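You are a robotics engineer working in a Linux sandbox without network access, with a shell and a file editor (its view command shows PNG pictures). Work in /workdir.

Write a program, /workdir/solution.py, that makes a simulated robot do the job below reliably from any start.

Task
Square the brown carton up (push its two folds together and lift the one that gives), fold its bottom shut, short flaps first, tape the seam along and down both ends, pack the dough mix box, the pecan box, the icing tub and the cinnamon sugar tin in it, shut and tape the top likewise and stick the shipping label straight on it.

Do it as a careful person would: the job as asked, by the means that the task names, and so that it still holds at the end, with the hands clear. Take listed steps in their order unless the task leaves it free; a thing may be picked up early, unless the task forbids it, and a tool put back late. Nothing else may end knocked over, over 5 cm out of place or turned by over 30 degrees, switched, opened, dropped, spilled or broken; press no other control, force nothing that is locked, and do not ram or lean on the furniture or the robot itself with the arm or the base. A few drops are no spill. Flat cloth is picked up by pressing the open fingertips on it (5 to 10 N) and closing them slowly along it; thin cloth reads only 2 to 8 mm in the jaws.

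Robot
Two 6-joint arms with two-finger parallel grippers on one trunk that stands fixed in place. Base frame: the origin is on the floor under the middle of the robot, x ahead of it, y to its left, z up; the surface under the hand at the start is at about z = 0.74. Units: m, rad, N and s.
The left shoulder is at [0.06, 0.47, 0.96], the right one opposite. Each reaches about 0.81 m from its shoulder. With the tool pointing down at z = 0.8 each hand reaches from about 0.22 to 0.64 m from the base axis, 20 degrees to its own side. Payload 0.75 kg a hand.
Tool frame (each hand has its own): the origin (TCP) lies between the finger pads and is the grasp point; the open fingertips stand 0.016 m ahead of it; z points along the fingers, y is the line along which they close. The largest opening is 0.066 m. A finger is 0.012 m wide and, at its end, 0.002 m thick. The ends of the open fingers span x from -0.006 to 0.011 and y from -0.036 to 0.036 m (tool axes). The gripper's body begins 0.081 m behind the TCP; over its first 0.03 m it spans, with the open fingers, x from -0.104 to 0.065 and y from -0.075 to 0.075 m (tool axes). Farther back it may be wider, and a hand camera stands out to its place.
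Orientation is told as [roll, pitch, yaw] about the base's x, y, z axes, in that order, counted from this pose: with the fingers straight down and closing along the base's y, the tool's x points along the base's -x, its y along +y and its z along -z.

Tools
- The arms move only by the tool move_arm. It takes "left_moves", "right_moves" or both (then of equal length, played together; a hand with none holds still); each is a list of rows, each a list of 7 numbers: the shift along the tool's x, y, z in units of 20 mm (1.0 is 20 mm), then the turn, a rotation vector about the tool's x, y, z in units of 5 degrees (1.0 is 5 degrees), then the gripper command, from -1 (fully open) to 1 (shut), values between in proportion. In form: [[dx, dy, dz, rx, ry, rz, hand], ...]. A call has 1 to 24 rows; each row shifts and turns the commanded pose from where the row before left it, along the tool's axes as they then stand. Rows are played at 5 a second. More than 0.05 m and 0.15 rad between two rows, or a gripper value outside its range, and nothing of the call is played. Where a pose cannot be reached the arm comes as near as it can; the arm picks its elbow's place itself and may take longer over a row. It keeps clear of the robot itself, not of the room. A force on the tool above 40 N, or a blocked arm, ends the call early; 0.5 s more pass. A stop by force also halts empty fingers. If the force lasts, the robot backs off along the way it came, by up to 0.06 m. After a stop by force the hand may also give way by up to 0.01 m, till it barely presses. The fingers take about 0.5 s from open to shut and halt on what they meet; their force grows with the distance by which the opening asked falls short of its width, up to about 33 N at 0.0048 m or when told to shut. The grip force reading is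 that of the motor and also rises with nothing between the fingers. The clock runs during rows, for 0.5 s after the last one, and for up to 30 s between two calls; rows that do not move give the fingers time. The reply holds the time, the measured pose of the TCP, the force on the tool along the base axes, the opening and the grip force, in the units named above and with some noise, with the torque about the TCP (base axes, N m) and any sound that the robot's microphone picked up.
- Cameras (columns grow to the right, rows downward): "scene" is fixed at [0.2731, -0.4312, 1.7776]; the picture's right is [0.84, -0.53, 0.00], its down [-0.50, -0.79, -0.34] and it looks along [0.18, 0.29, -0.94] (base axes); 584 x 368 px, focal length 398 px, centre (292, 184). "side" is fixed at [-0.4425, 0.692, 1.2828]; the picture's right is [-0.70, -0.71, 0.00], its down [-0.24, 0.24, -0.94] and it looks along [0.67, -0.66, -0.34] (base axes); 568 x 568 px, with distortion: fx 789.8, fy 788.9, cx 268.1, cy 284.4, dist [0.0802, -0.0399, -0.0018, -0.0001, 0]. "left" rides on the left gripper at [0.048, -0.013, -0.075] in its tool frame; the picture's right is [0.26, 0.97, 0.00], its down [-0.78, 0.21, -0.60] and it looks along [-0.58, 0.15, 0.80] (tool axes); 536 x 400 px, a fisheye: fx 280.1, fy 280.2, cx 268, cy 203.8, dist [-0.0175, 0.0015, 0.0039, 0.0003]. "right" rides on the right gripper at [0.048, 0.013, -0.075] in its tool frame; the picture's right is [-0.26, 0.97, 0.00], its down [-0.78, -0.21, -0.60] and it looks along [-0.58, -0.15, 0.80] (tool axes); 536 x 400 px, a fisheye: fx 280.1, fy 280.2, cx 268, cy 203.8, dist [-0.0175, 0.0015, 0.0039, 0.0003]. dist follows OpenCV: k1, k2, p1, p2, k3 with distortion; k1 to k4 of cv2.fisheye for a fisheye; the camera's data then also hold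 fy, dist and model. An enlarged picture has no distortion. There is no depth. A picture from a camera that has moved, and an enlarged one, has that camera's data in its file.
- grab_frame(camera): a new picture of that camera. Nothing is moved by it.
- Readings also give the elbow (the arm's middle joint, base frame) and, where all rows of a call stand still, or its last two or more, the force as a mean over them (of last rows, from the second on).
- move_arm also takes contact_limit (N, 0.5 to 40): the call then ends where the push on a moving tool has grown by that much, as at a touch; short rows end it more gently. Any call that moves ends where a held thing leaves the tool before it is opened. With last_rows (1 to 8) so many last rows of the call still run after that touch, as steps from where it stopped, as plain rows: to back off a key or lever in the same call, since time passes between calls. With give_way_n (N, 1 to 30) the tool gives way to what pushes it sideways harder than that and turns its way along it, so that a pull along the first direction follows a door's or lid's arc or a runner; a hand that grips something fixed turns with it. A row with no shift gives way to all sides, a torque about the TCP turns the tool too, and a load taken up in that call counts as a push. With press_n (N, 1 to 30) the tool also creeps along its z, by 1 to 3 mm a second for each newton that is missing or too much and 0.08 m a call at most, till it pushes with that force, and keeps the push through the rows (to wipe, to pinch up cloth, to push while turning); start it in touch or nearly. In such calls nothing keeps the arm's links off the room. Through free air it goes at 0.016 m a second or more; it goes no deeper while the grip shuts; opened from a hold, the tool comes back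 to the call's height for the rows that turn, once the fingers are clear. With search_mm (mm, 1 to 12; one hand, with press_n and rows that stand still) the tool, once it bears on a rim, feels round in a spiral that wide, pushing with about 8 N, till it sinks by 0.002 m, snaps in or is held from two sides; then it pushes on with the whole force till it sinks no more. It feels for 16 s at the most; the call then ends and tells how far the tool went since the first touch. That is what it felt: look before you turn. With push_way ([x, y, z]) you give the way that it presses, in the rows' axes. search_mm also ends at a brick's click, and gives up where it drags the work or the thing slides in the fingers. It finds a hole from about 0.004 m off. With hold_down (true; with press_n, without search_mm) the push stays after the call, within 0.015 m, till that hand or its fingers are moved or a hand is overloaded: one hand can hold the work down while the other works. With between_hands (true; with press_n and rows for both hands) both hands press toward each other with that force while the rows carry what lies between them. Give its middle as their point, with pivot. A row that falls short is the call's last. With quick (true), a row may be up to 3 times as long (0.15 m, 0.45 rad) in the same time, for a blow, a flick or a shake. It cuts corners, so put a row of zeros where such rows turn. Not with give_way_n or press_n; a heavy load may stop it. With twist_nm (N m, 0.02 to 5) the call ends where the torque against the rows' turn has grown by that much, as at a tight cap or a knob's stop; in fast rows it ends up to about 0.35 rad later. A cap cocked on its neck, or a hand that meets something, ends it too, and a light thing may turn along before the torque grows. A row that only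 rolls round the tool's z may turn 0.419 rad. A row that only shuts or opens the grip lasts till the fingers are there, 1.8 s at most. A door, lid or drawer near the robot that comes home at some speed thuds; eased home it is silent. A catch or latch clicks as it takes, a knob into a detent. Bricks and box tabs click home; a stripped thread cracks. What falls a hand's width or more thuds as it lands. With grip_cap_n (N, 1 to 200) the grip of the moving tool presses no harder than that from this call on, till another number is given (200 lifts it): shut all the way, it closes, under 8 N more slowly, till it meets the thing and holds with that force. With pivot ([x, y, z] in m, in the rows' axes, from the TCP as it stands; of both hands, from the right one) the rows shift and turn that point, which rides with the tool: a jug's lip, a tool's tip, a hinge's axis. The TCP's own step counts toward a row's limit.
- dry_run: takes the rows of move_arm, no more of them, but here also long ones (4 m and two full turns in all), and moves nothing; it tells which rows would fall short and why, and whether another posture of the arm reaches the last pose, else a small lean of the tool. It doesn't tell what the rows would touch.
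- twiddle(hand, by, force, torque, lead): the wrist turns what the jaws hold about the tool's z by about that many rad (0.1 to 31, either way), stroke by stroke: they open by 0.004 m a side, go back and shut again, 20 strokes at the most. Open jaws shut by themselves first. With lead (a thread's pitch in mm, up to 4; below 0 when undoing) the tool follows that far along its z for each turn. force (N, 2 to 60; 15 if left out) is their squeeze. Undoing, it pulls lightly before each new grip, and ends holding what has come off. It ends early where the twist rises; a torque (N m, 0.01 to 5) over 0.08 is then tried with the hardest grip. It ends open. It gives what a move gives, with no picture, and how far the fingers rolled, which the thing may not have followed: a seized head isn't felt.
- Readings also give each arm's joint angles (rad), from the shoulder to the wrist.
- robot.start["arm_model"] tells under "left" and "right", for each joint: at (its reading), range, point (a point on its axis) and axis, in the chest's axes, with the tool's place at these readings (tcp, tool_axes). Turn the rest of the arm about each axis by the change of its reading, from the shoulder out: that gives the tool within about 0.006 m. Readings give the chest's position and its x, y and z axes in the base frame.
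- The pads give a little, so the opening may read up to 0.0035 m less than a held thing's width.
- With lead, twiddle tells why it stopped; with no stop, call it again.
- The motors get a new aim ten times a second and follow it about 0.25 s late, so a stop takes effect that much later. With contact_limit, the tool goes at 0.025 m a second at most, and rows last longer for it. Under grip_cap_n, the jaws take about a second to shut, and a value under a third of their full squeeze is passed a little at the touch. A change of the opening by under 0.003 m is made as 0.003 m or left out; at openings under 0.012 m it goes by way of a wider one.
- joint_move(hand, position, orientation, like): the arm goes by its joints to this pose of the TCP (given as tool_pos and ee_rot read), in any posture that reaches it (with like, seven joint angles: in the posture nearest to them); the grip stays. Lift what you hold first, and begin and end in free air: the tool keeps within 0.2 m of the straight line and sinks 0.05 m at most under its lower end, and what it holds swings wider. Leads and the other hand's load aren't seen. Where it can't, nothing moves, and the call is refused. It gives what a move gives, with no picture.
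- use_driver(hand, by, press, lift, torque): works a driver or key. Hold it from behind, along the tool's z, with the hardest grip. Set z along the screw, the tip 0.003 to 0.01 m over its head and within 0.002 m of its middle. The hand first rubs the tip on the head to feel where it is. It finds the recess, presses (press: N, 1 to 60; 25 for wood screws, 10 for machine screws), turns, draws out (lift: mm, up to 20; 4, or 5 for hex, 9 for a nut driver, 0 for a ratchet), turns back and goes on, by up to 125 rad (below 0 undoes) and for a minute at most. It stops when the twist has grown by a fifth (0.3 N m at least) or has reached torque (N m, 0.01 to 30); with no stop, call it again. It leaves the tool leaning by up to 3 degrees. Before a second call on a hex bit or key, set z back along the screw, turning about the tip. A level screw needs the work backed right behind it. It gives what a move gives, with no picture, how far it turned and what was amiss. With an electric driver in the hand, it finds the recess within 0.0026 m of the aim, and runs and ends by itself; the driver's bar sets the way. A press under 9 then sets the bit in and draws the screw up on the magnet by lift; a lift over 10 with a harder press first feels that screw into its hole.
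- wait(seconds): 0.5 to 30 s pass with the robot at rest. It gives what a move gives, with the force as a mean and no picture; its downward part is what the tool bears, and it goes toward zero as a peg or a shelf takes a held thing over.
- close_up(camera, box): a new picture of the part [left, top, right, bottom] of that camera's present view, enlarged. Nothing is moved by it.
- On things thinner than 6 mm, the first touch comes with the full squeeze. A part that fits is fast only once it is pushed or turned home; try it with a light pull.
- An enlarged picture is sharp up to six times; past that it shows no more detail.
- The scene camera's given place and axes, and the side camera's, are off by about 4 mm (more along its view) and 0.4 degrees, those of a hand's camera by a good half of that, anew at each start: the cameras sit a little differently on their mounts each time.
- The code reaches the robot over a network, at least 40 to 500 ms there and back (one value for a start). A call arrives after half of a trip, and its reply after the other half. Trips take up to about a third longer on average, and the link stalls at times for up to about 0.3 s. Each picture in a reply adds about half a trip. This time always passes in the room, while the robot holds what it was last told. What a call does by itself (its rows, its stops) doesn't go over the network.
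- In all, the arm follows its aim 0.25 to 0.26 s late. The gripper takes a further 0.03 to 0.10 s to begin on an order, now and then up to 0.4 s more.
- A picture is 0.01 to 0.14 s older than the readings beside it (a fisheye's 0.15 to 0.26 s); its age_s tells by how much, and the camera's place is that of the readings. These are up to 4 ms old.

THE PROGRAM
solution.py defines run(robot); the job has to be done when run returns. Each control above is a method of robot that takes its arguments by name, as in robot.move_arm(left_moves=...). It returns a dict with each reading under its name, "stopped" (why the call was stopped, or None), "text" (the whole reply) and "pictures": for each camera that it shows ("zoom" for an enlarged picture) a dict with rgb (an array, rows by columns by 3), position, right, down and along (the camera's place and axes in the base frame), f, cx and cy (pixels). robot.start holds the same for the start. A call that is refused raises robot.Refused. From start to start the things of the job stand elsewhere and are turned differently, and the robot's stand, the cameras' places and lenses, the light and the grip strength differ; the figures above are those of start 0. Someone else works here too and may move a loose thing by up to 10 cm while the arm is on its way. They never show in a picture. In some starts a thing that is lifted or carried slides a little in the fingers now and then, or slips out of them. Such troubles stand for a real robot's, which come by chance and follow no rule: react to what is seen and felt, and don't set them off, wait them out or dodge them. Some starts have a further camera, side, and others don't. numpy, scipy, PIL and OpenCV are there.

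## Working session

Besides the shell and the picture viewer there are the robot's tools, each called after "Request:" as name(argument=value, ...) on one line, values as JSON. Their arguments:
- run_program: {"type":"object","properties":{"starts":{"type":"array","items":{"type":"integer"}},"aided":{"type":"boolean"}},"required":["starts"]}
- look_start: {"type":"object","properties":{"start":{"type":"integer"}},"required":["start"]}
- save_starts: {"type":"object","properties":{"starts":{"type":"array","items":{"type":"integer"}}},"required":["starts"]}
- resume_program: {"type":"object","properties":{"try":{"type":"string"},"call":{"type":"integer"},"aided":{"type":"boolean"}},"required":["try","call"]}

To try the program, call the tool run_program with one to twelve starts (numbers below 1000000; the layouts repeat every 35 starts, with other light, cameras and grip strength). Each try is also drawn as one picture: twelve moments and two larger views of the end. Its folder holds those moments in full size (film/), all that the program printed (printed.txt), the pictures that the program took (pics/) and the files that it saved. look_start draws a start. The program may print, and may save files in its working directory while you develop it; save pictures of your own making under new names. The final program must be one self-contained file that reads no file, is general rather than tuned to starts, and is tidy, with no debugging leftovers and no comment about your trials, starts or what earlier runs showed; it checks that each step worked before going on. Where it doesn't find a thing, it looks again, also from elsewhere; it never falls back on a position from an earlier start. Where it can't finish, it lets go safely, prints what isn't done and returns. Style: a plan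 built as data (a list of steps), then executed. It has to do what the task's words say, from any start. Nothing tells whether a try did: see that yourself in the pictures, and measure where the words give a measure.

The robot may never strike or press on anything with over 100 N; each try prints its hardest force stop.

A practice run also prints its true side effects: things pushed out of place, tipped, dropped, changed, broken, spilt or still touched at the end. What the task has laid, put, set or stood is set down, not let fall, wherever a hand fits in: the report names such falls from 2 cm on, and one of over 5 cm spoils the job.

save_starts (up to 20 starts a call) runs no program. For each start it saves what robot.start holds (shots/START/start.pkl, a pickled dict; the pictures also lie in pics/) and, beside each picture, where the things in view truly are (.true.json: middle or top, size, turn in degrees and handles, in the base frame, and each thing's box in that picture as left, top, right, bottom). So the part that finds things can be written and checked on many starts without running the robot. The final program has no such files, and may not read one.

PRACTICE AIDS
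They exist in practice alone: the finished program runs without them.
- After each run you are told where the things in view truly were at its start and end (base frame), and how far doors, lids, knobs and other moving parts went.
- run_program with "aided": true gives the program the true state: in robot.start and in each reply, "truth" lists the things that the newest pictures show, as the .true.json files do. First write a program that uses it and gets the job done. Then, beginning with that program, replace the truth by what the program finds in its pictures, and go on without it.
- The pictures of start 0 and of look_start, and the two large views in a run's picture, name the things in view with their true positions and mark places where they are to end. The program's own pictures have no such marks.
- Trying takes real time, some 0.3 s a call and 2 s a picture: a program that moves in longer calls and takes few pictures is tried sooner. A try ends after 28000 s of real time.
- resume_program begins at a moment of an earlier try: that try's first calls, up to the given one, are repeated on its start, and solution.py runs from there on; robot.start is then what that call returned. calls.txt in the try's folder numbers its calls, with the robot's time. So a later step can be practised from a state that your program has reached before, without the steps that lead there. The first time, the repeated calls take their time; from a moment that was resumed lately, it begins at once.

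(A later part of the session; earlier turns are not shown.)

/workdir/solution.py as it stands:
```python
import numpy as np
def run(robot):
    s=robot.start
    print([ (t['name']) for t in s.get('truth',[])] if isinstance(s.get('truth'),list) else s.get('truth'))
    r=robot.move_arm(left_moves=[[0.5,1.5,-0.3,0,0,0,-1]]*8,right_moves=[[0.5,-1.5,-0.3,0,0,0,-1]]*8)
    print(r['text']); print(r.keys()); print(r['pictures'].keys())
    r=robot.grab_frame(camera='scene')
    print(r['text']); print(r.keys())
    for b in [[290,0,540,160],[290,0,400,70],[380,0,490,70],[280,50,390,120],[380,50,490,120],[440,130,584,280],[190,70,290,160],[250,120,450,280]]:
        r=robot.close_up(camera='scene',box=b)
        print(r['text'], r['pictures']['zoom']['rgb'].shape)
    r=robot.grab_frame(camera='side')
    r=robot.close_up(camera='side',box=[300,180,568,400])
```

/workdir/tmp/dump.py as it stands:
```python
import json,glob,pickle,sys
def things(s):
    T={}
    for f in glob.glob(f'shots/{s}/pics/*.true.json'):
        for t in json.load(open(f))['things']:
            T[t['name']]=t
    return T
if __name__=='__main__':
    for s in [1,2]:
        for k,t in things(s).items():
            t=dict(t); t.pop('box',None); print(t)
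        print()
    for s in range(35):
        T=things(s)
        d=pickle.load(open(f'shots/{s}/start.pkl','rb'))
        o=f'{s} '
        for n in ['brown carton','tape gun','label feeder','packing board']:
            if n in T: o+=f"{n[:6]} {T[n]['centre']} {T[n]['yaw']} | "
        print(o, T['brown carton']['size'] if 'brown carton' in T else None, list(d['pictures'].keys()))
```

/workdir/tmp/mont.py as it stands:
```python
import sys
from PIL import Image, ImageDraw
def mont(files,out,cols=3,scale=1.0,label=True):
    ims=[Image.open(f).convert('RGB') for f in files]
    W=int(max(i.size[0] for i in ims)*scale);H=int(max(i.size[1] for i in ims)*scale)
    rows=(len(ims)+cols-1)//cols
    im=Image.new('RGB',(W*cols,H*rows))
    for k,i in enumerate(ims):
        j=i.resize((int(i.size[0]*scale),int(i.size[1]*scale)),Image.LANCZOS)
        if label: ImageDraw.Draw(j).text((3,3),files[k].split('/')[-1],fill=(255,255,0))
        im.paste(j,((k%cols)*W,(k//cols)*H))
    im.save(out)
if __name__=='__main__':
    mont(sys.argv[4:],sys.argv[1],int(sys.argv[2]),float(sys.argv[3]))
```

View /workdir/tmp/a.png

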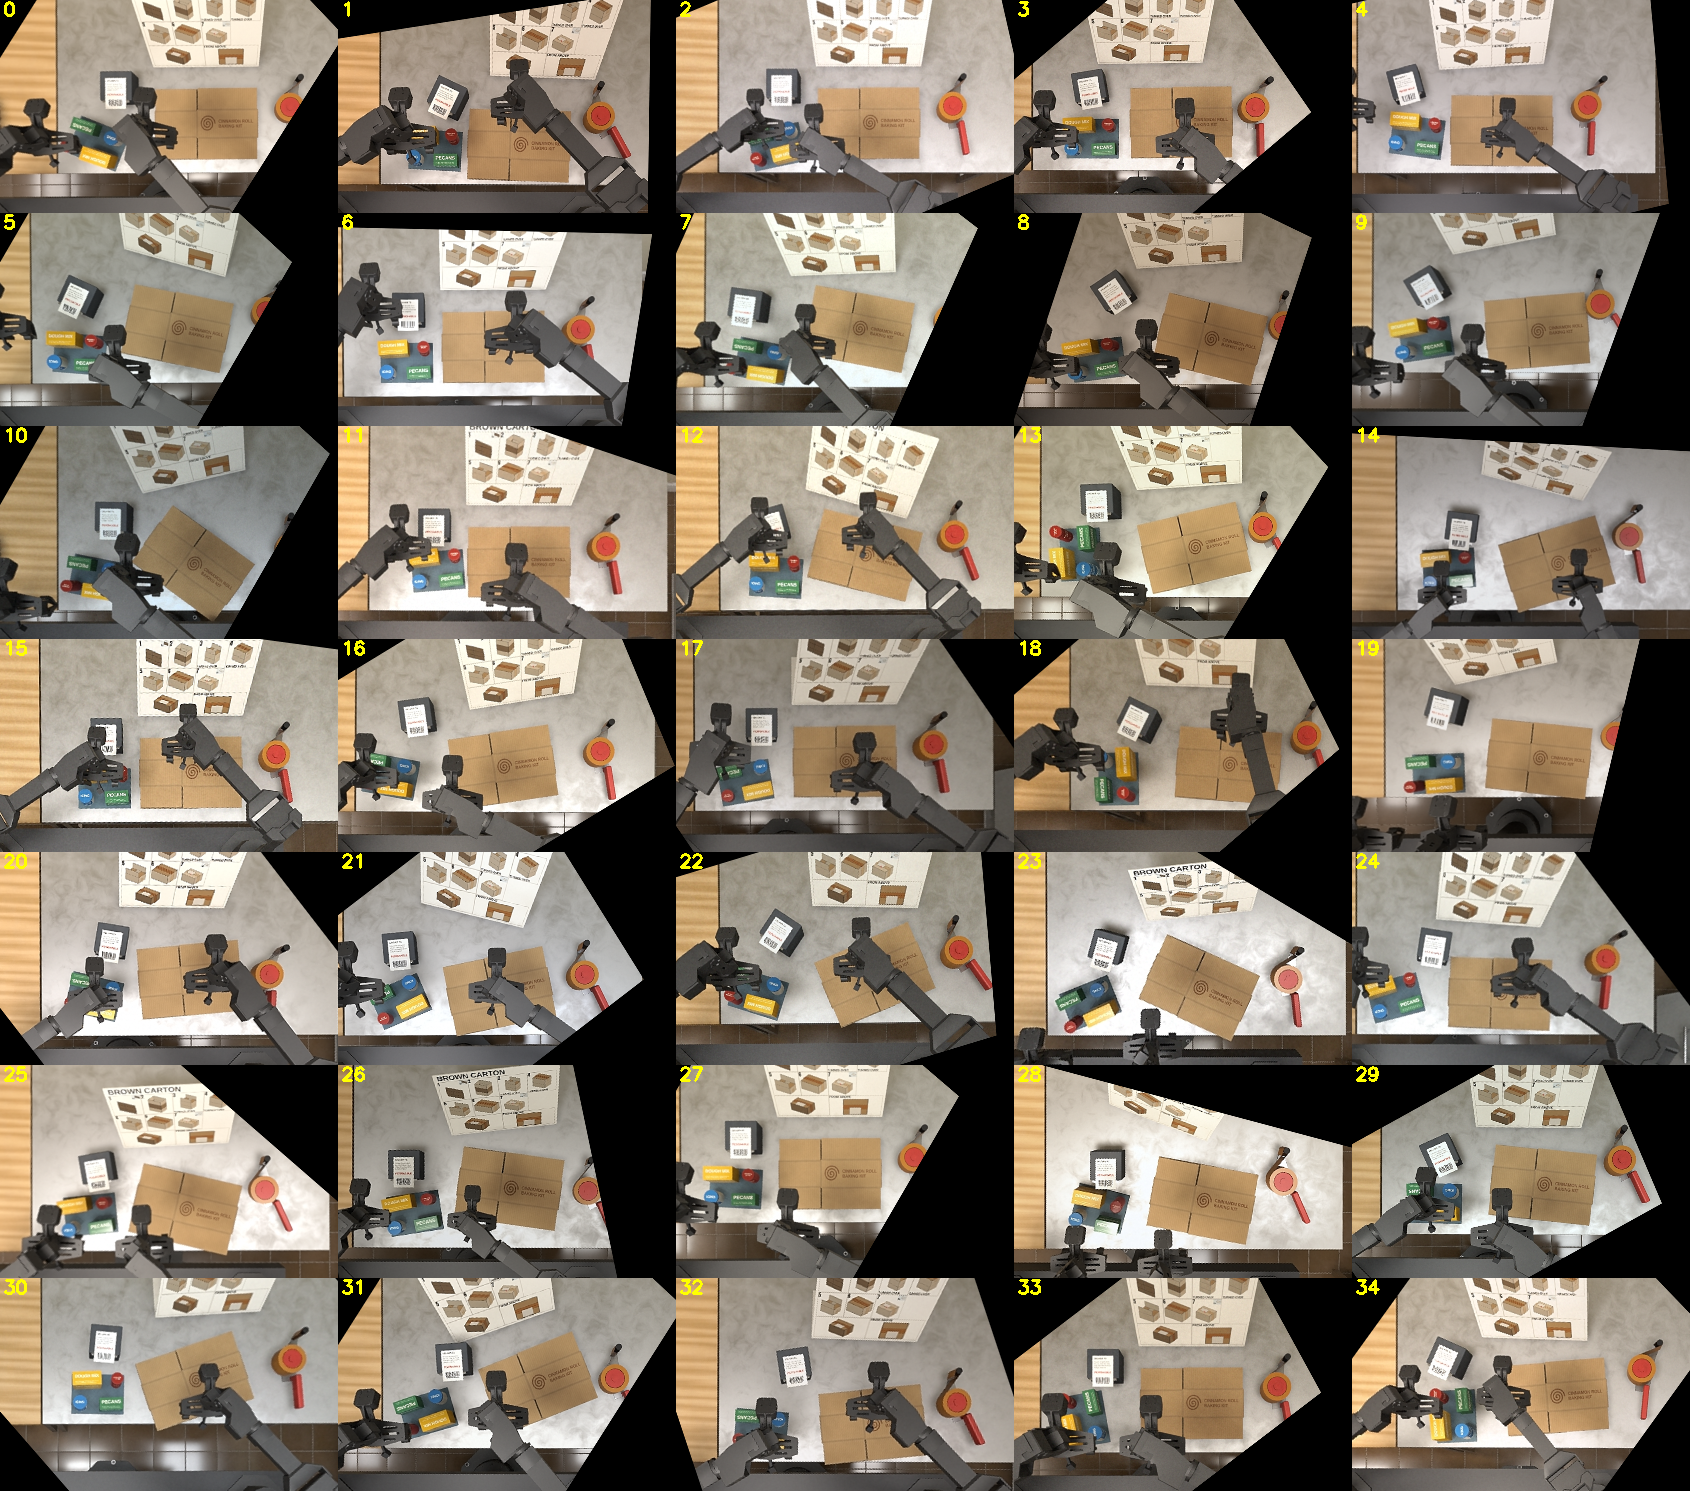

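```bash
cd /workdir; mkdir -p src
cat > src/a_geom.py <<'E'
import numpy as np
import cv2
from scipy.spatial.transform import Rotation
from scipy.optimize import least_squares

DEG = np.pi / 180
UP = np.array([0.0, 0.0, 1.0])
TOOL_DOWN = np.diag([-1.0, 1.0, -1.0])


def vec(*a):
    return np.array(a, float)


def unit(v):
    v = np.asarray(v, float)
    return v / np.linalg.norm(v)


def turn(axis, degrees):
    return Rotation.from_rotvec(unit(axis) * degrees * DEG).as_matrix()


def rotvec(R):
    return Rotation.from_matrix(R).as_rotvec()


def rotmat(v):
    return Rotation.from_rotvec(v).as_matrix()


def frame(z, y=None, x=None):
    """Tool axes with the fingers along z, and y (or x) as near the given direction as may be."""
    z = unit(z)
    if y is not None:
        y = unit(y - z * np.dot(y, z))
        x = np.cross(y, z)
    else:
        x = unit(x - z * np.dot(x, z))
        y = np.cross(z, x)
    return np.column_stack([x, y, z])


class Chain:
    """Kinematics of one arm, from the robot's arm model."""

    def __init__(self, model, chest):
        keep = [0, 1, 3, 4, 5, 6]
        self.at = np.array(model['at'])[keep]
        self.limits = np.array(model['range'])[keep]
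        self.points = np.array(model['point'])[keep] + chest
        self.axes = np.array([unit(a) for a in np.array(model['axis'])[keep]])
        self.tcp = np.array(model['tcp']) + chest
        u, _, vt = np.linalg.svd(np.array(model['tool_axes']).T)
        self.tool = u @ vt
        self.cross = [np.array([[0, -a[2], a[1]], [a[2], 0, -a[0]], [-a[1], a[0], 0]]) for a in self.axes]
        self.shoulder = self.points[1]

    def forward(self, q):
        """Tool position and axes, and each joint's point and axis."""
        R, t, points, axes = np.eye(3), np.zeros(3), [], []
        for K, a, p, d in zip(self.cross, self.axes, self.points, np.asarray(q) - self.at):
            points.append(R @ p + t)
            axes.append(R @ a)
            Q = np.eye(3) + np.sin(d) * K + (1 - np.cos(d)) * K @ K
            t = t + R @ (p - Q @ p)
            R = R @ Q
        return R @ self.tcp + t, R @ self.tool, np.array(points), np.array(axes)

    def inverse(self, p, R, q):
        """Joint angles near q for a pose, and by how much they miss it."""
        q = np.array(q, float)
        for _ in range(60):
            tp, tR, points, axes = self.forward(q)
            e = np.r_[p - tp, 0.2 * rotvec(R @ tR.T)]
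            if np.linalg.norm(e) < 1e-4:
                break
            J = np.vstack([np.cross(axes, tp - points).T, 0.2 * axes.T])
            step = J.T @ np.linalg.solve(J @ J.T + 1e-4 * np.eye(6), e)
            q = np.clip(q + step * min(1, 0.4 / np.abs(step).max()), *self.limits.T)
        return q, float(np.linalg.norm(e))


class View:
    """A picture with its camera."""

    def __init__(self, pic):
        self.rgb = np.asarray(pic['rgb'], np.uint8) if 'rgb' in pic else None
        self.p = np.array(pic['position'], float)
        u, _, vt = np.linalg.svd(np.column_stack([pic['right'], pic['down'], pic['along']]))
        self.R = u @ vt
        self.f = vec(pic['f'], pic.get('fy', pic['f']))
        self.c = vec(pic['cx'], pic['cy'])
        self.fish = pic.get('model') == 'fisheye'
        self.k = np.array(pic.get('dist', [0] * 5), float)

    def bend(self, a):
        k = self.k
        return a * (1 + k[0] * a ** 2 + k[1] * a ** 4 + k[2] * a ** 6 + k[3] * a ** 8)

    def project(self, P):
        c = (np.asarray(P, float) - self.p) @ self.R
        if self.fish:
            r = np.hypot(c[..., 0], c[..., 1]) + 1e-12
            xy = c[..., :2] * (self.bend(np.minimum(np.arctan2(r, c[..., 2]), 1.7)) / r)[..., None]
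        else:
            xy = c[..., :2] / np.maximum(c[..., 2:], 1e-6)
            r2 = (xy ** 2).sum(-1, keepdims=True)
            xy = xy * (1 + self.k[0] * r2 + self.k[1] * r2 ** 2)
        return xy * self.f + self.c - 0.5

    def ray(self, uv):
        xy = (np.asarray(uv, float) + 0.5 - self.c) / self.f
        r = np.linalg.norm(xy, axis=-1, keepdims=True) + 1e-12
        a = r.copy()
        if self.fish:
            for _ in range(5):
                a = a * r / self.bend(a)
            c = np.concatenate([xy / r * np.sin(a), np.cos(a)], -1)
        else:
            for _ in range(5):
                a = r / (1 + self.k[0] * a ** 2 + self.k[1] * a ** 4)
            c = np.concatenate([xy / r * a, np.ones_like(a)], -1)
        return (c / np.linalg.norm(c, axis=-1, keepdims=True)) @ self.R.T

    def on_level(self, uv, z):
        d = self.ray(uv)
        return self.p + d * ((z - self.p[2]) / d[..., 2:])
E
cat > src/exp1.py <<'E'
def pose_of(r,h):
    return np.array(r[h+'_tool_pos']), Rotation.from_euler('xyz',r[h+'_ee_rot']).as_matrix()@TOOL_DOWN
def rows_to(p0,R0,p1,R1,g,step=0.03):
    n=int(max(1,np.ceil(np.linalg.norm(p1-p0)/step),np.ceil(np.linalg.norm(rotvec(R0.T@R1))/0.12)))
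    rv=rotvec(R0.T@R1)/n; out=[]; R=R0
    for i in range(n):
        out.append(list(R.T@(p1-p0)/n/0.02)+list(rv/(5*DEG))+[g]); R=R@rotmat(rv)
    return out
def run(robot):
    np.set_printoptions(precision=4,suppress=True,linewidth=200)
    r=robot.start
    p,R=pose_of(r,'right'); print(p)
    def show(r,tag):
        m,M=pose_of(r,'right'); print(tag,r['t'],'meas-cmd',(m-p)*1000,rotvec(M@R.T)/DEG,r['right_ft_force'],r['stopped'])
    for tgt,RR in [(vec(0.42,-0.55,0.95),TOOL_DOWN),(vec(0.42,-0.55,0.88),TOOL_DOWN),(vec(0.50,-0.52,0.86),TOOL_DOWN),(vec(0.50,-0.52,0.865),TOOL_DOWN),(vec(0.50,-0.52,0.87),TOOL_DOWN),(vec(0.505,-0.52,0.87),TOOL_DOWN),(vec(0.51,-0.52,0.87),TOOL_DOWN),
         (vec(0.50,-0.42,0.85),turn((1,0,0),-35)@TOOL_DOWN),(vec(0.56,-0.42,0.83),turn((1,0,0),-35)@TOOL_DOWN),(vec(0.42,-0.40,0.83),turn((1,0,0),-35)@TOOL_DOWN),(vec(0.42,-0.3,0.95),TOOL_DOWN)]:
        r=robot.move_arm(right_moves=rows_to(p,R,tgt,RR,-1)); p,R=tgt,RR; show(r,'move')
        r=robot.move_arm(right_moves=[[0]*6+[-1]]); show(r,'zero')
        r=robot.wait(seconds=1); show(r,'wait')
        g=robot.grab_frame(camera='right')
    print([t for t in g['truth'] if 'gun' in t['name']])
    print(robot.dry_run(right_moves=[[0,0,-30,0,0,0,-1]])['text'])
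E
cat src/a_geom.py src/exp1.py > solution.py
```

```text
(no output)
```

Request:
run_program(starts=[6], aided=true)

```text
start 6: the program ran to its end; ended at 44 s after 45 calls; force stops 0; side effects: none; picture: runs/004_start6/film.png
truly, at the start (base frame, m): brown carton middle [0.41, -0.035, 0.742], turned -90.0 degrees; dough mix box middle [0.396, 0.268, 0.779], turned -87.0 degrees; brown carton inside top [0.36, -0.035, 0.828], turned -90.0 degrees; pecan box middle [0.304, 0.173, 0.771], turned -87.0 degrees; icing tub middle [0.306, 0.293, 0.774], turned -90.0 degrees; cinnamon sugar tin middle [0.396, 0.153, 0.78], turned -90.0 degrees; shipping label middle [0.514, 0.21, 0.815], turned -90.0 degrees; label feeder middle [0.54, 0.21, 0.777], turned -90.0 degrees; packing board middle [0.35, 0.225, 0.742], turned -90.0 degrees; brown carton front bottom flap middle [0.311, -0.035, 0.742], turned to 0.0 degrees (shut 90.0, open 0.0); brown carton back bottom flap middle [0.311, -0.205, 0.752], turned to 0.0 degrees (shut 90.0, open 0.0); brown carton left bottom flap middle [0.315, 0.0, 0.749], turned to 0.0 degrees (shut 90.0, open 0.0); brown carton back wall middle [0.41, -0.205, 0.752], turned to 178.0 degrees (shut 90.0, open 0.0); brown carton left wall middle [0.41, 0.0, 0.749], turned to 2.0 degrees (shut 90.0, open 0.0); brown carton right bottom flap middle [0.315, -0.24, 0.745], turned to -0.0 degrees (shut 90.0, open 0.0); brown carton right wall middle [0.41, -0.24, 0.745], turned to 2.0 degrees (shut 90.0, open 0.0)
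truly, at the end (base frame, m): brown carton middle [0.41, -0.035, 0.742], turned -90.0 degrees; dough mix box middle [0.396, 0.268, 0.779], turned -87.0 degrees; brown carton inside top [0.36, -0.035, 0.828], turned -90.0 degrees; pecan box middle [0.304, 0.173, 0.771], turned -87.0 degrees; icing tub middle [0.306, 0.293, 0.774], turned -90.0 degrees; cinnamon sugar tin middle [0.396, 0.153, 0.78], turned -90.0 degrees; shipping label middle [0.514, 0.21, 0.815], turned -90.0 degrees; brown carton right wall middle [0.41, -0.24, 0.745], turned to 2.0 degrees (shut 90.0, open 0.0); brown carton back wall middle [0.41, -0.205, 0.752], turned to 178.0 degrees (shut 90.0, open 0.0); brown carton right top flap middle [0.505, -0.24, 0.745], turned to -0.0 degrees (shut 90.0, open 0.0); brown carton right bottom flap middle [0.315, -0.24, 0.745], turned to -0.0 degrees (shut 90.0, open 0.0); brown carton back top flap middle [0.509, -0.205, 0.752], turned to 0.0 degrees (shut 90.0, open 0.0); red tape gun middle [0.43, -0.46, 0.769], turned 10.0 degrees; brown carton back bottom flap middle [0.311, -0.205, 0.752], turned to 0.0 degrees (shut 90.0, open 0.0); label feeder middle [0.54, 0.21, 0.777], turned -90.0 degrees; packing board middle [0.35, 0.225, 0.742], turned -90.0 degrees
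truly, parts that move: brown carton front bottom flap turns from 90 (shut) to 0 (open) degrees: 0 at the start, 0 to 0 on the way, 0 at the end; brown carton back bottom flap turns from 90 (shut) to 0 (open) degrees: 0 at the start, 0 to 0 on the way, 0 at the end; brown carton left bottom flap turns from 90 (shut) to 0 (open) degrees: 0 at the start, 0 to 0 on the way, 0 at the end; brown carton back wall turns from 90 (shut) to 0 (open) degrees: 178 at the start, 178 to 178 on the way, 178 at the end; brown carton left wall turns from 90 (shut) to 0 (open) degrees: 2 at the start, 2 to 2 on the way, 2 at the end; brown carton right bottom flap turns from 90 (shut) to 0 (open) degrees: -0 at the start, -0 to -0 on the way, -0 at the end; brown carton right wall turns from 90 (shut) to 0 (open) degrees: 2 at the start, 2 to 2 on the way, 2 at the end; brown carton left top flap turns from 90 (shut) to 0 (open) degrees: 0 at the start, 0 to 0 on the way, 0 at the end
md [-1.8  3.8 -2.7] [0.8019 0.23   0.113 ] [-12.2, 1.4, -0.5] None
wait 13.6 meas-cmd [-1.5  3.8 -2.6] [0.8019 0.23   0.113 ] [-10.4, 0.9, 0.6] None
move 14.6 meas-cmd [-2.5  4.  -6.6] [0.916  0.6885 0.1091] [-8.1, 1.0, -2.5] None
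zero 15.4 meas-cmd [-2.4  4.1 -6.5] [0.9161 0.6312 0.1095] [-5.5, 1.0, -2.1] None
wait 16.9 meas-cmd [-2.1  4.1 -6.2] [0.9161 0.6312 0.1095] [-4.7, 0.6, -1.8] None
move 17.9 meas-cmd [ -4.    4.3 -11. ] [0.9729 1.0896 0.1053] [-2.4, 0.8, -3.8] None
zero 18.7 meas-cmd [ -4.    4.3 -10.8] [0.9729 1.0896 0.1053] [-3.8, 1.1, -5.0] None
wait 20.3 meas-cmd [ -3.5   4.1 -10.2] [0.973  0.975  0.1063] [-3.6, 1.3, -4.1] None
move 21.2 meas-cmd [-1.9  3.3 -3.6] [0.9165 0.2301 0.1128] [-12.0, 1.0, 0.1] None
zero 22.0 meas-cmd [-1.6  3.3 -3.5] [0.9166 0.1155 0.1137] [-10.5, 1.3, 0.8] None
wait 23.6 meas-cmd [-1.4  3.2 -3.2] [0.9166 0.1155 0.1137] [-10.0, 1.0, -0.7] None
move 24.5 meas-cmd [-2.8  3.2 -2.8] [0.9165 0.2301 0.1128] [-13.1, 0.7, -0.3] None
zero 25.3 meas-cmd [-2.6  3.2 -2.7] [0.9166 0.1155 0.1137] [-11.3, 1.6, -0.6] None
wait 26.9 meas-cmd [-2.4  3.3 -2.6] [0.9166 0.116  0.171 ] [-10.5, 0.6, 0.6] None
move 28.8 meas-cmd [-1.8  4.5 -0.8] [1.1949 0.2889 0.2262] [-10.9, -3.9, 1.1] None
zero 29.6 meas-cmd [-1.4  4.2 -0.5] [1.0803 0.2886 0.2265] [-11.6, -4.1, 0.4] None
wait 31.2 meas-cmd [-1.3  4.1 -0.7] [1.0803 0.2886 0.2265] [-10.7, -3.8, 1.0] None
move 32.6 meas-cmd [-2.7  3.3 -1.3] [0.7941 0.2873 0.1126] [-14.5, -5.4, 1.2] None
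zero 33.4 meas-cmd [-1.9  3.5 -1. ] [ 0.909   0.1719 -0.0014] [-13.6, -4.7, 2.3] None
wait 34.9 meas-cmd [-1.7  3.6 -1. ] [ 0.909   0.1719 -0.0014] [-13.2, -4.9, 2.8] None
move 36.7 meas-cmd [ 0.2  2.5 -5.6] [ 0.2788  0.8021 -0.002 ] [9.3, 5.8, -6.2] None
zero 37.5 meas-cmd [-0.7  2.3 -5.8] [ 0.2788  0.9167 -0.0022] [10.5, 5.8, -5.2] None
wait 39.0 meas-cmd [-0.9  2.3 -5.7] [ 0.2788  0.9167 -0.0022] [9.5, 5.3, -5.3] None
move 41.0 meas-cmd [-3.5  0.5 -9.6] [-0.2878  1.3175  0.1179] [0.0, 0.8, -6.8] None
zero 41.8 meas-cmd [-3.5  0.9 -9.2] [-0.1146  1.3178  0.0013] [0.4, 0.2, -7.0] None
wait 43.4 meas-cmd [-3.3  1.2 -8.6] [-0.1146  1.2032  0.0012] [0.6, 1.0, -5.9] None
[{'name': 'red tape gun', 'centre': [0.43, -0.46, 0.769], 'size': [0.307, 0.125, 0.058], 'yaw': 10.0, 'tilt': 0, 'foot_top_z': [0.74, 0.798], 'handles': [[0.341, -0.493, 0.769]]}]
right hand would fall short: row 1 (row 1: joint 5 at its end (1 is at the shoulder); short by 0.348 m and 0.0 rad; no clear posture reaches the last pose from here)
```

```bash
cd /workdir; ls runs/004_start6/pics/*right.png; python3 tmp/mont.py tmp/a.png 3 1.1 $(ls runs/004_start6/pics/*right.png | sed -n '2p;3p;4p;9p;10p;11p')
```

```text
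runs/004_start6/pics/000_right.png
runs/004_start6/pics/005_right.png
runs/004_start6/pics/009_right.png
runs/004_start6/pics/014_right.png
runs/004_start6/pics/019_right.png
runs/004_start6/pics/023_right.png
runs/004_start6/pics/028_right.png
runs/004_start6/pics/032_right.png
runs/004_start6/pics/037_right.png
runs/004_start6/pics/042_right.png
runs/004_start6/pics/046_right.png
runs/004_start6/pics/051_right.png
```

View /workdir/tmp/a.png

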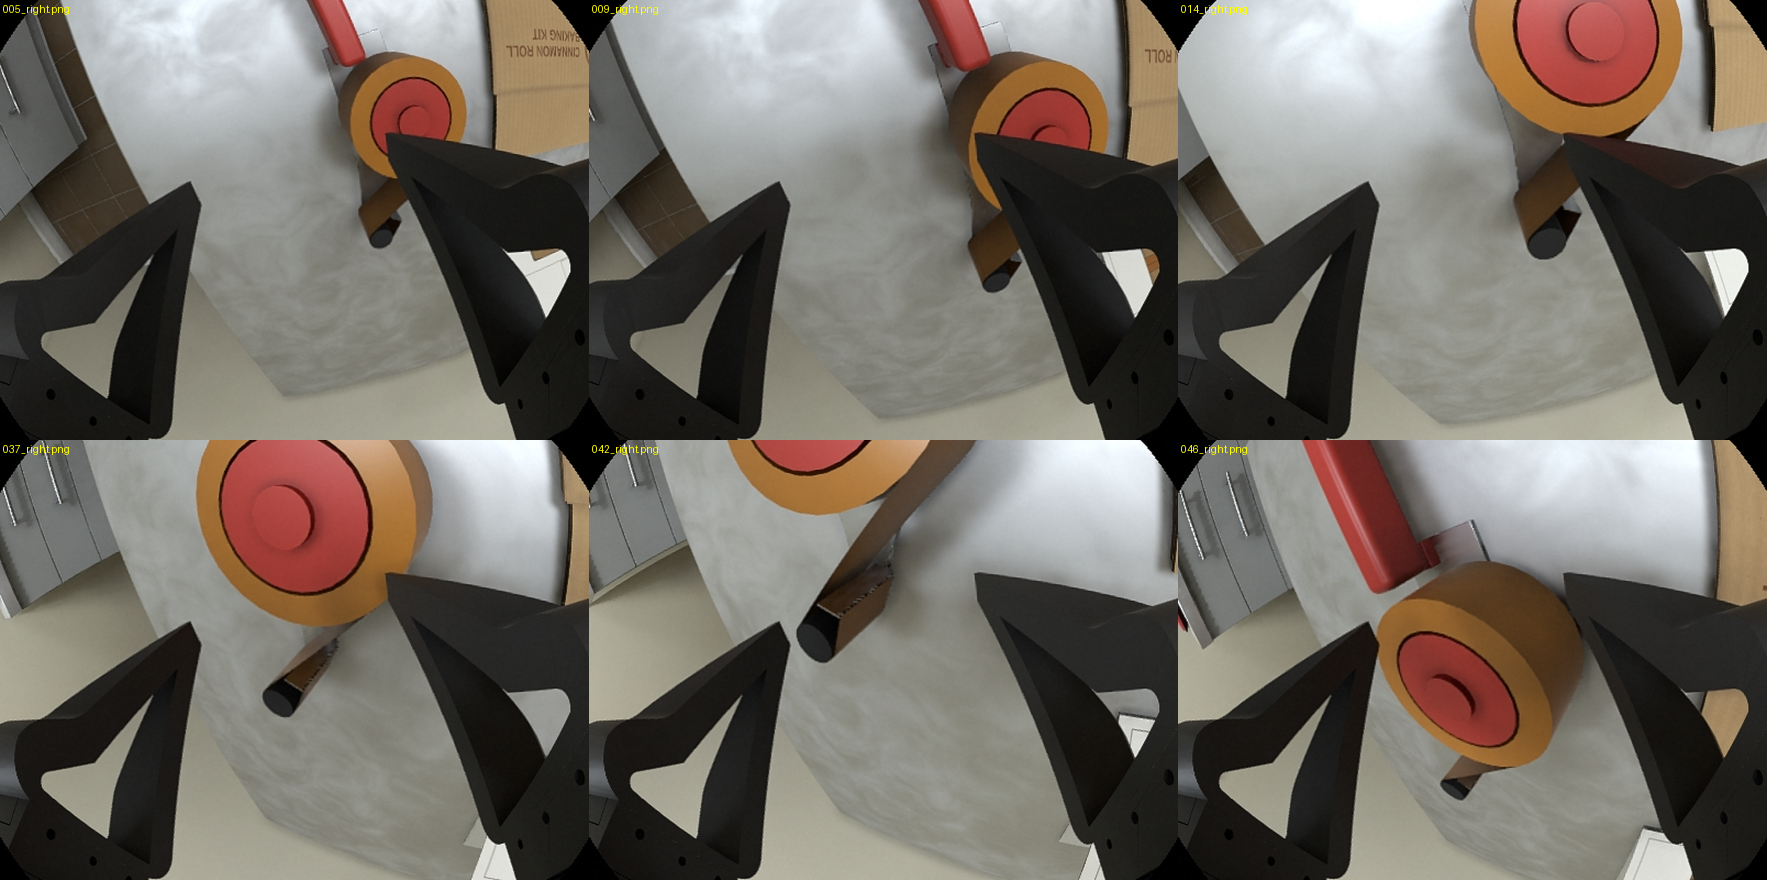

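```bash
cd /workdir; cat > src/b_arms.py <<'E'


class Unfinished(Exception):
    """A step could not be completed."""


OPEN, SHUT = -1.0, 1.0
HANDS = ('left', 'right')


def jaw(width):
    """The gripper command for an opening."""
    return float(np.clip(1 - 2 * width / 0.066, -1, 1))


class Hand:
    """What is known of one arm: its aim, its readings and its kinematics."""

    def __init__(self, name, start):
        self.name = name
        self.chain = Chain(start['arm_model'][name], np.array(start['chest position']))
        self.read(start)
        self.aim_p, self.aim_R, self.grip = self.p.copy(), self.R.copy(), OPEN

    def read(self, reply):
        n = self.name
        self.p = np.array(reply[n + '_tool_pos'])
        self.R = Rotation.from_euler('xyz', reply[n + '_ee_rot']).as_matrix() @ TOOL_DOWN
        self.q = np.array(reply[n + '_joint angles'])[[0, 1, 3, 4, 5, 6]]
        self.force = np.array(reply[n + '_ft_force'])
        self.width = reply[n + '_gripper_width']


class Arms:
    """Moves the hands through poses given in the base frame."""

    def __init__(self, robot):
        self.robot = robot
        self.left, self.right = (Hand(n, robot.start) for n in HANDS)
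        self.reply = robot.start

    def take(self, reply):
        self.reply = reply
        self.left.read(reply)
        self.right.read(reply)
        return reply['stopped']

    def play(self, paths, **options):
        """Play equally long lists of (position, axes, grip), one entry a row."""
        count = len(next(iter(paths.values())))
        for first in range(0, count, 24):
            rows = {}
            for hand, path in paths.items():
                rows[hand.name + '_moves'] = out = []
                for p, R, grip in path[first:first + 24]:
                    shift = hand.aim_R.T @ (p - hand.aim_p) / 0.02
                    twist = rotvec(hand.aim_R.T @ R) / (5 * DEG)
                    out.append([float(v) for v in (*shift, *twist, grip)])
                    hand.aim_p, hand.aim_R, hand.grip = np.array(p), np.array(R), grip
            stopped = self.take(self.robot.move_arm(**rows, **options))
            if stopped:
                for hand in paths:
                    hand.aim_p, hand.aim_R = hand.p.copy(), hand.R.copy()
                return stopped
        return None

    def move(self, left=None, right=None, step=0.03, spin=7.0, **options):
        """Go through waypoints (position, axes[, grip]); both hands pass theirs together."""
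        ways = {h: (w if isinstance(w, list) else [w])
                for h, w in ((self.left, left), (self.right, right)) if w is not None}
        at = {h: (h.aim_p, h.aim_R, h.grip) for h in ways}
        paths = {h: [] for h in ways}
        for k in range(max(len(w) for w in ways.values())):
            to = {h: (*w[k], at[h][2])[:3] if k < len(w) else at[h] for h, w in ways.items()}
            twist = {h: rotvec(at[h][1].T @ to[h][1]) for h in ways}
            n = max(max(1, np.linalg.norm(to[h][0] - at[h][0]) / step,
                        np.linalg.norm(twist[h]) / (spin * DEG)) for h in ways)
            n = int(np.ceil(n - 1e-6))
            for h in ways:
                (p, R, _), (p1, _, grip) = at[h], to[h]
                paths[h] += [(p + (p1 - p) * i / n, R @ rotmat(twist[h] * i / n), grip) for i in range(1, n + 1)]
            at = to
        return self.play(paths, **options)

    def grip(self, hand, value, **options):
        return self.play({hand: [(hand.aim_p, hand.aim_R, value)] * 2}, **options)

    def look(self, camera):
        return View(self.robot.grab_frame(camera=camera)['pictures'][camera])

    def zoom(self, camera, box):
        return View(self.robot.close_up(camera=camera, box=[float(v) for v in box])['pictures']['zoom'])
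E
cat > src/dev.py <<'E'


np.set_printoptions(precision=4, suppress=True, linewidth=200)
def truth(r,name):
    for t in r.get('truth',[]):
        if t['name']==name: return t
def zoom_at(A,cam,view,P,half):
    u,v=view.project(P); H,W=view.rgb.shape[:2]
    hw=half; hh=half*H/W
    u=np.clip(u,hw,W-hw); v=np.clip(v,hh,H-hh)
    return A.zoom(cam,[u-hw,v-hh,u+hw,v+hh])
E
cat > src/exp2.py <<'E'
def run(robot):
    A=Arms(robot); R=A.right
    A.move(left=(vec(0.3,0.5,1.0),TOOL_DOWN),right=(vec(0.3,-0.3,1.05),TOOL_DOWN))
    r=robot.grab_frame(camera='scene'); v=View(r['pictures']['scene'])
    r=robot.grab_frame(camera='right')
    g=truth(r,'red tape gun'); print(g)
    c=np.array(g['centre']); Rg=turn(UP,g['yaw'])
    zoom_at(A,'scene',v,c,90)
    zoom_at(A,'scene',v,c+Rg@vec(0.13,-0.03,0),45)
    camR=np.column_stack([[-0.26,0.97,0],[-0.78,-0.21,-0.6],[-0.58,-0.15,0.8]]); camp=vec(0.048,0.013,-0.075)
    # camera over the roller
    for off,h in [(vec(0.14,-0.04,0),0.16),(vec(0.12,0.0,0),0.16),(vec(0.0,0,0),0.25),(vec(-0.06,0,0),0.18)]:
        Rt=turn((0,1,0),15)@TOOL_DOWN
        P=c+Rg@off
        A.move(right=(P+UP*h-Rt@camp,Rt))
        A.move(right=(R.aim_p,Rt))
        v=A.look('right')
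        zoom_at(A,'right',v,P,60 if h<0.2 else 200)
        print(R.p,R.aim_p)
E
cat src/a_geom.py src/b_arms.py src/dev.py src/exp2.py > solution.py
```

```text
(no output)
```

Request:
run_program(starts=[14], aided=true)

```text
start 14: the program crashed; ended at 5 s after 3 calls; force stops 0; side effects: none; picture: runs/005_start14/film.png
truly, at the start (base frame, m): brown carton middle [0.376, -0.228, 0.742], turned -73.0 degrees; dough mix box middle [0.427, 0.166, 0.779], turned -84.0 degrees; brown carton inside top [0.329, -0.242, 0.828], turned -73.0 degrees; pecan box middle [0.34, 0.067, 0.771], turned -84.0 degrees; icing tub middle [0.336, 0.187, 0.774], turned -87.0 degrees; cinnamon sugar tin middle [0.433, 0.052, 0.78], turned -87.0 degrees; shipping label middle [0.521, 0.068, 0.815], turned -97.0 degrees; packing board middle [0.383, 0.121, 0.742], turned -87.0 degrees; brown carton back wall middle [0.425, -0.39, 0.752], turned to 178.0 degrees (shut 90.0, open 0.0); brown carton back bottom flap middle [0.331, -0.419, 0.752], turned to 0.0 degrees (shut 90.0, open 0.0); brown carton front bottom flap middle [0.282, -0.256, 0.742], turned to 0.0 degrees (shut 90.0, open 0.0); brown carton left wall middle [0.366, -0.194, 0.749], turned to 2.0 degrees (shut 90.0, open 0.0); brown carton right wall middle [0.436, -0.424, 0.745], turned to 2.0 degrees (shut 90.0, open 0.0); brown carton left bottom flap middle [0.275, -0.222, 0.749], turned to 0.0 degrees (shut 90.0, open 0.0); brown carton right bottom flap middle [0.345, -0.451, 0.745], turned to -0.0 degrees (shut 90.0, open 0.0); label feeder middle [0.547, 0.064, 0.777], turned -97.0 degrees
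truly, at the end (base frame, m): brown carton middle [0.376, -0.228, 0.742], turned -73.0 degrees; dough mix box middle [0.427, 0.166, 0.779], turned -84.0 degrees; brown carton inside top [0.329, -0.242, 0.828], turned -73.0 degrees; pecan box middle [0.34, 0.067, 0.771], turned -84.0 degrees; icing tub middle [0.336, 0.187, 0.774], turned -87.0 degrees; cinnamon sugar tin middle [0.433, 0.052, 0.78], turned -87.0 degrees; shipping label middle [0.521, 0.068, 0.815], turned -97.0 degrees; brown carton front bottom flap middle [0.282, -0.256, 0.742], turned to 0.0 degrees (shut 90.0, open 0.0); brown carton left bottom flap middle [0.275, -0.222, 0.749], turned to 0.0 degrees (shut 90.0, open 0.0); brown carton back bottom flap middle [0.331, -0.419, 0.752], turned to 0.0 degrees (shut 90.0, open 0.0); brown carton left wall middle [0.366, -0.194, 0.749], turned to 2.0 degrees (shut 90.0, open 0.0); brown carton back wall middle [0.425, -0.39, 0.752], turned to 178.0 degrees (shut 90.0, open 0.0); brown carton right bottom flap middle [0.345, -0.451, 0.745], turned to -0.0 degrees (shut 90.0, open 0.0); brown carton right wall middle [0.436, -0.424, 0.745], turned to 2.0 degrees (shut 90.0, open 0.0); brown carton left top flap middle [0.457, -0.167, 0.749], turned to 0.0 degrees (shut 90.0, open 0.0); brown carton front top flap middle [0.471, -0.199, 0.742], turned to 0.0 degrees (shut 90.0, open 0.0)
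truly, parts that move: brown carton back wall turns from 90 (shut) to 0 (open) degrees: 178 at the start, 178 to 178 on the way, 178 at the end; brown carton back bottom flap turns from 90 (shut) to 0 (open) degrees: 0 at the start, 0 to 0 on the way, 0 at the end; brown carton front bottom flap turns from 90 (shut) to 0 (open) degrees: 0 at the start, 0 to 0 on the way, 0 at the end; brown carton left wall turns from 90 (shut) to 0 (open) degrees: 2 at the start, 2 to 2 on the way, 2 at the end; brown carton right wall turns from 90 (shut) to 0 (open) degrees: 2 at the start, 2 to 2 on the way, 2 at the end; brown carton left bottom flap turns from 90 (shut) to 0 (open) degrees: 0 at the start, 0 to 0 on the way, 0 at the end; brown carton right bottom flap turns from 90 (shut) to 0 (open) degrees: -0 at the start, -0 to -0 on the way, -0 at the end; brown carton left top flap turns from 90 (shut) to 0 (open) degrees: 0 at the start, 0 to 0 on the way, 0 at the end
None
Traceback (most recent call last):
  File "solution.py", line 238, in run
    c=np.array(g['centre']); Rg=turn(UP,g['yaw'])
               ~^^^^^^^^^^
TypeError: 'NoneType' object is not subscriptable
```

```bash
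cd /workdir; python3 - <<'E'
s=open('src/exp2.py').read()
s=s.replace("""    r=robot.grab_frame(camera='right')
    g=truth(r,'red tape gun'); print(g)
    c=np.array(g['centre']); Rg=turn(UP,g['yaw'])
    zoom_at(A,'scene',v,c,90)
    zoom_at(A,'scene',v,c+Rg@vec(0.13,-0.03,0),45)
""","""    zoom_at(A,'scene',v,vec(0.5,-0.62,0.77),110)
    zoom_at(A,'scene',v,vec(0.62,-0.64,0.77),45)
    A.move(right=(vec(0.35,-0.6,0.98),TOOL_DOWN))
    r=robot.grab_frame(camera='right')
    g=truth(r,'red tape gun'); print(g)
    c=np.array(g['centre']); Rg=turn(UP,g['yaw'])
""")
open('src/exp2.py','w').write(s)
E
cat src/a_geom.py src/b_arms.py src/dev.py src/exp2.py > solution.py
```

```text
(no output)
```

Request:
run_program(starts=[14], aided=true)

```text
start 14: the program ran to its end; ended at 25 s after 22 calls; force stops 0; side effects: none; picture: runs/006_start14/film.png
truly, at the start (base frame, m): brown carton middle [0.376, -0.228, 0.742], turned -73.0 degrees; dough mix box middle [0.427, 0.166, 0.779], turned -84.0 degrees; brown carton inside top [0.329, -0.242, 0.828], turned -73.0 degrees; pecan box middle [0.34, 0.067, 0.771], turned -84.0 degrees; icing tub middle [0.336, 0.187, 0.774], turned -87.0 degrees; cinnamon sugar tin middle [0.433, 0.052, 0.78], turned -87.0 degrees; shipping label middle [0.521, 0.068, 0.815], turned -97.0 degrees; packing board middle [0.383, 0.121, 0.742], turned -87.0 degrees; brown carton back wall middle [0.425, -0.39, 0.752], turned to 178.0 degrees (shut 90.0, open 0.0); brown carton back bottom flap middle [0.331, -0.419, 0.752], turned to 0.0 degrees (shut 90.0, open 0.0); brown carton front bottom flap middle [0.282, -0.256, 0.742], turned to 0.0 degrees (shut 90.0, open 0.0); brown carton left wall middle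 [0.366, -0.194, 0.749], turned to 2.0 degrees (shut 90.0, open 0.0); brown carton right wall middle [0.436, -0.424, 0.745], turned to 2.0 degrees (shut 90.0, open 0.0); brown carton left bottom flap middle [0.275, -0.222, 0.749], turned to 0.0 degrees (shut 90.0, open 0.0); brown carton right bottom flap middle [0.345, -0.451, 0.745], turned to -0.0 degrees (shut 90.0, open 0.0); label feeder middle [0.547, 0.064, 0.777], turned -97.0 degrees
truly, at the end (base frame, m): brown carton middle [0.376, -0.228, 0.742], turned -73.0 degrees; dough mix box middle [0.427, 0.166, 0.779], turned -84.0 degrees; brown carton inside top [0.329, -0.242, 0.828], turned -73.0 degrees; pecan box middle [0.34, 0.067, 0.771], turned -84.0 degrees; icing tub middle [0.336, 0.187, 0.774], turned -87.0 degrees; cinnamon sugar tin middle [0.433, 0.052, 0.78], turned -87.0 degrees; shipping label middle [0.521, 0.068, 0.815], turned -97.0 degrees; red tape gun middle [0.477, -0.598, 0.769], turned 10.0 degrees; brown carton right bottom flap middle [0.345, -0.451, 0.745], turned to -0.0 degrees (shut 90.0, open 0.0); brown carton right wall middle [0.436, -0.424, 0.745], turned to 2.0 degrees (shut 90.0, open 0.0); brown carton back bottom flap middle [0.331, -0.419, 0.752], turned to 0.0 degrees (shut 90.0, open 0.0); brown carton back wall middle [0.425, -0.39, 0.752], turned to 178.0 degrees (shut 90.0, open 0.0); brown carton right top flap middle [0.526, -0.396, 0.745], turned to -0.0 degrees (shut 90.0, open 0.0); brown carton back top flap middle [0.52, -0.362, 0.752], turned to 0.0 degrees (shut 90.0, open 0.0); brown carton front bottom flap middle [0.282, -0.256, 0.742], turned to 0.0 degrees (shut 90.0, open 0.0); brown carton left bottom flap middle [0.275, -0.222, 0.749], turned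 to 0.0 degrees (shut 90.0, open 0.0)
truly, parts that move: brown carton back wall turns from 90 (shut) to 0 (open) degrees: 178 at the start, 178 to 178 on the way, 178 at the end; brown carton back bottom flap turns from 90 (shut) to 0 (open) degrees: 0 at the start, 0 to 0 on the way, 0 at the end; brown carton front bottom flap turns from 90 (shut) to 0 (open) degrees: 0 at the start, 0 to 0 on the way, 0 at the end; brown carton left wall turns from 90 (shut) to 0 (open) degrees: 2 at the start, 2 to 2 on the way, 2 at the end; brown carton right wall turns from 90 (shut) to 0 (open) degrees: 2 at the start, 2 to 2 on the way, 2 at the end; brown carton left bottom flap turns from 90 (shut) to 0 (open) degrees: 0 at the start, 0 to 0 on the way, 0 at the end; brown carton right bottom flap turns from 90 (shut) to 0 (open) degrees: -0 at the start, -0 to -0 on the way, -0 at the end; brown carton left top flap turns from 90 (shut) to 0 (open) degrees: 0 at the start, 0 to 0 on the way, 0 at the end
{'name': 'red tape gun', 'centre': [0.477, -0.598, 0.769], 'size': [0.307, 0.125, 0.058], 'yaw': 10.0, 'tilt': 0, 'foot_top_z': [0.74, 0.798], 'handles': [[0.387, -0.631, 0.769]]}
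[ 0.5968 -0.6219  0.888 ] [ 0.6488 -0.6261  0.8441]
[ 0.5674 -0.5837  0.8547] [ 0.6221 -0.5902  0.8441]
[ 0.4477 -0.6046  0.9436] [ 0.504  -0.611   0.9341]
[ 0.3907 -0.6138  0.872 ] [ 0.4449 -0.6214  0.8641]
```

```bash
cd /workdir; d=$(ls -d runs/* | tail -1); python3 tmp/mont.py tmp/a.png 3 1.0 $d/pics/*zoom.png
```

```text
(no output)
```

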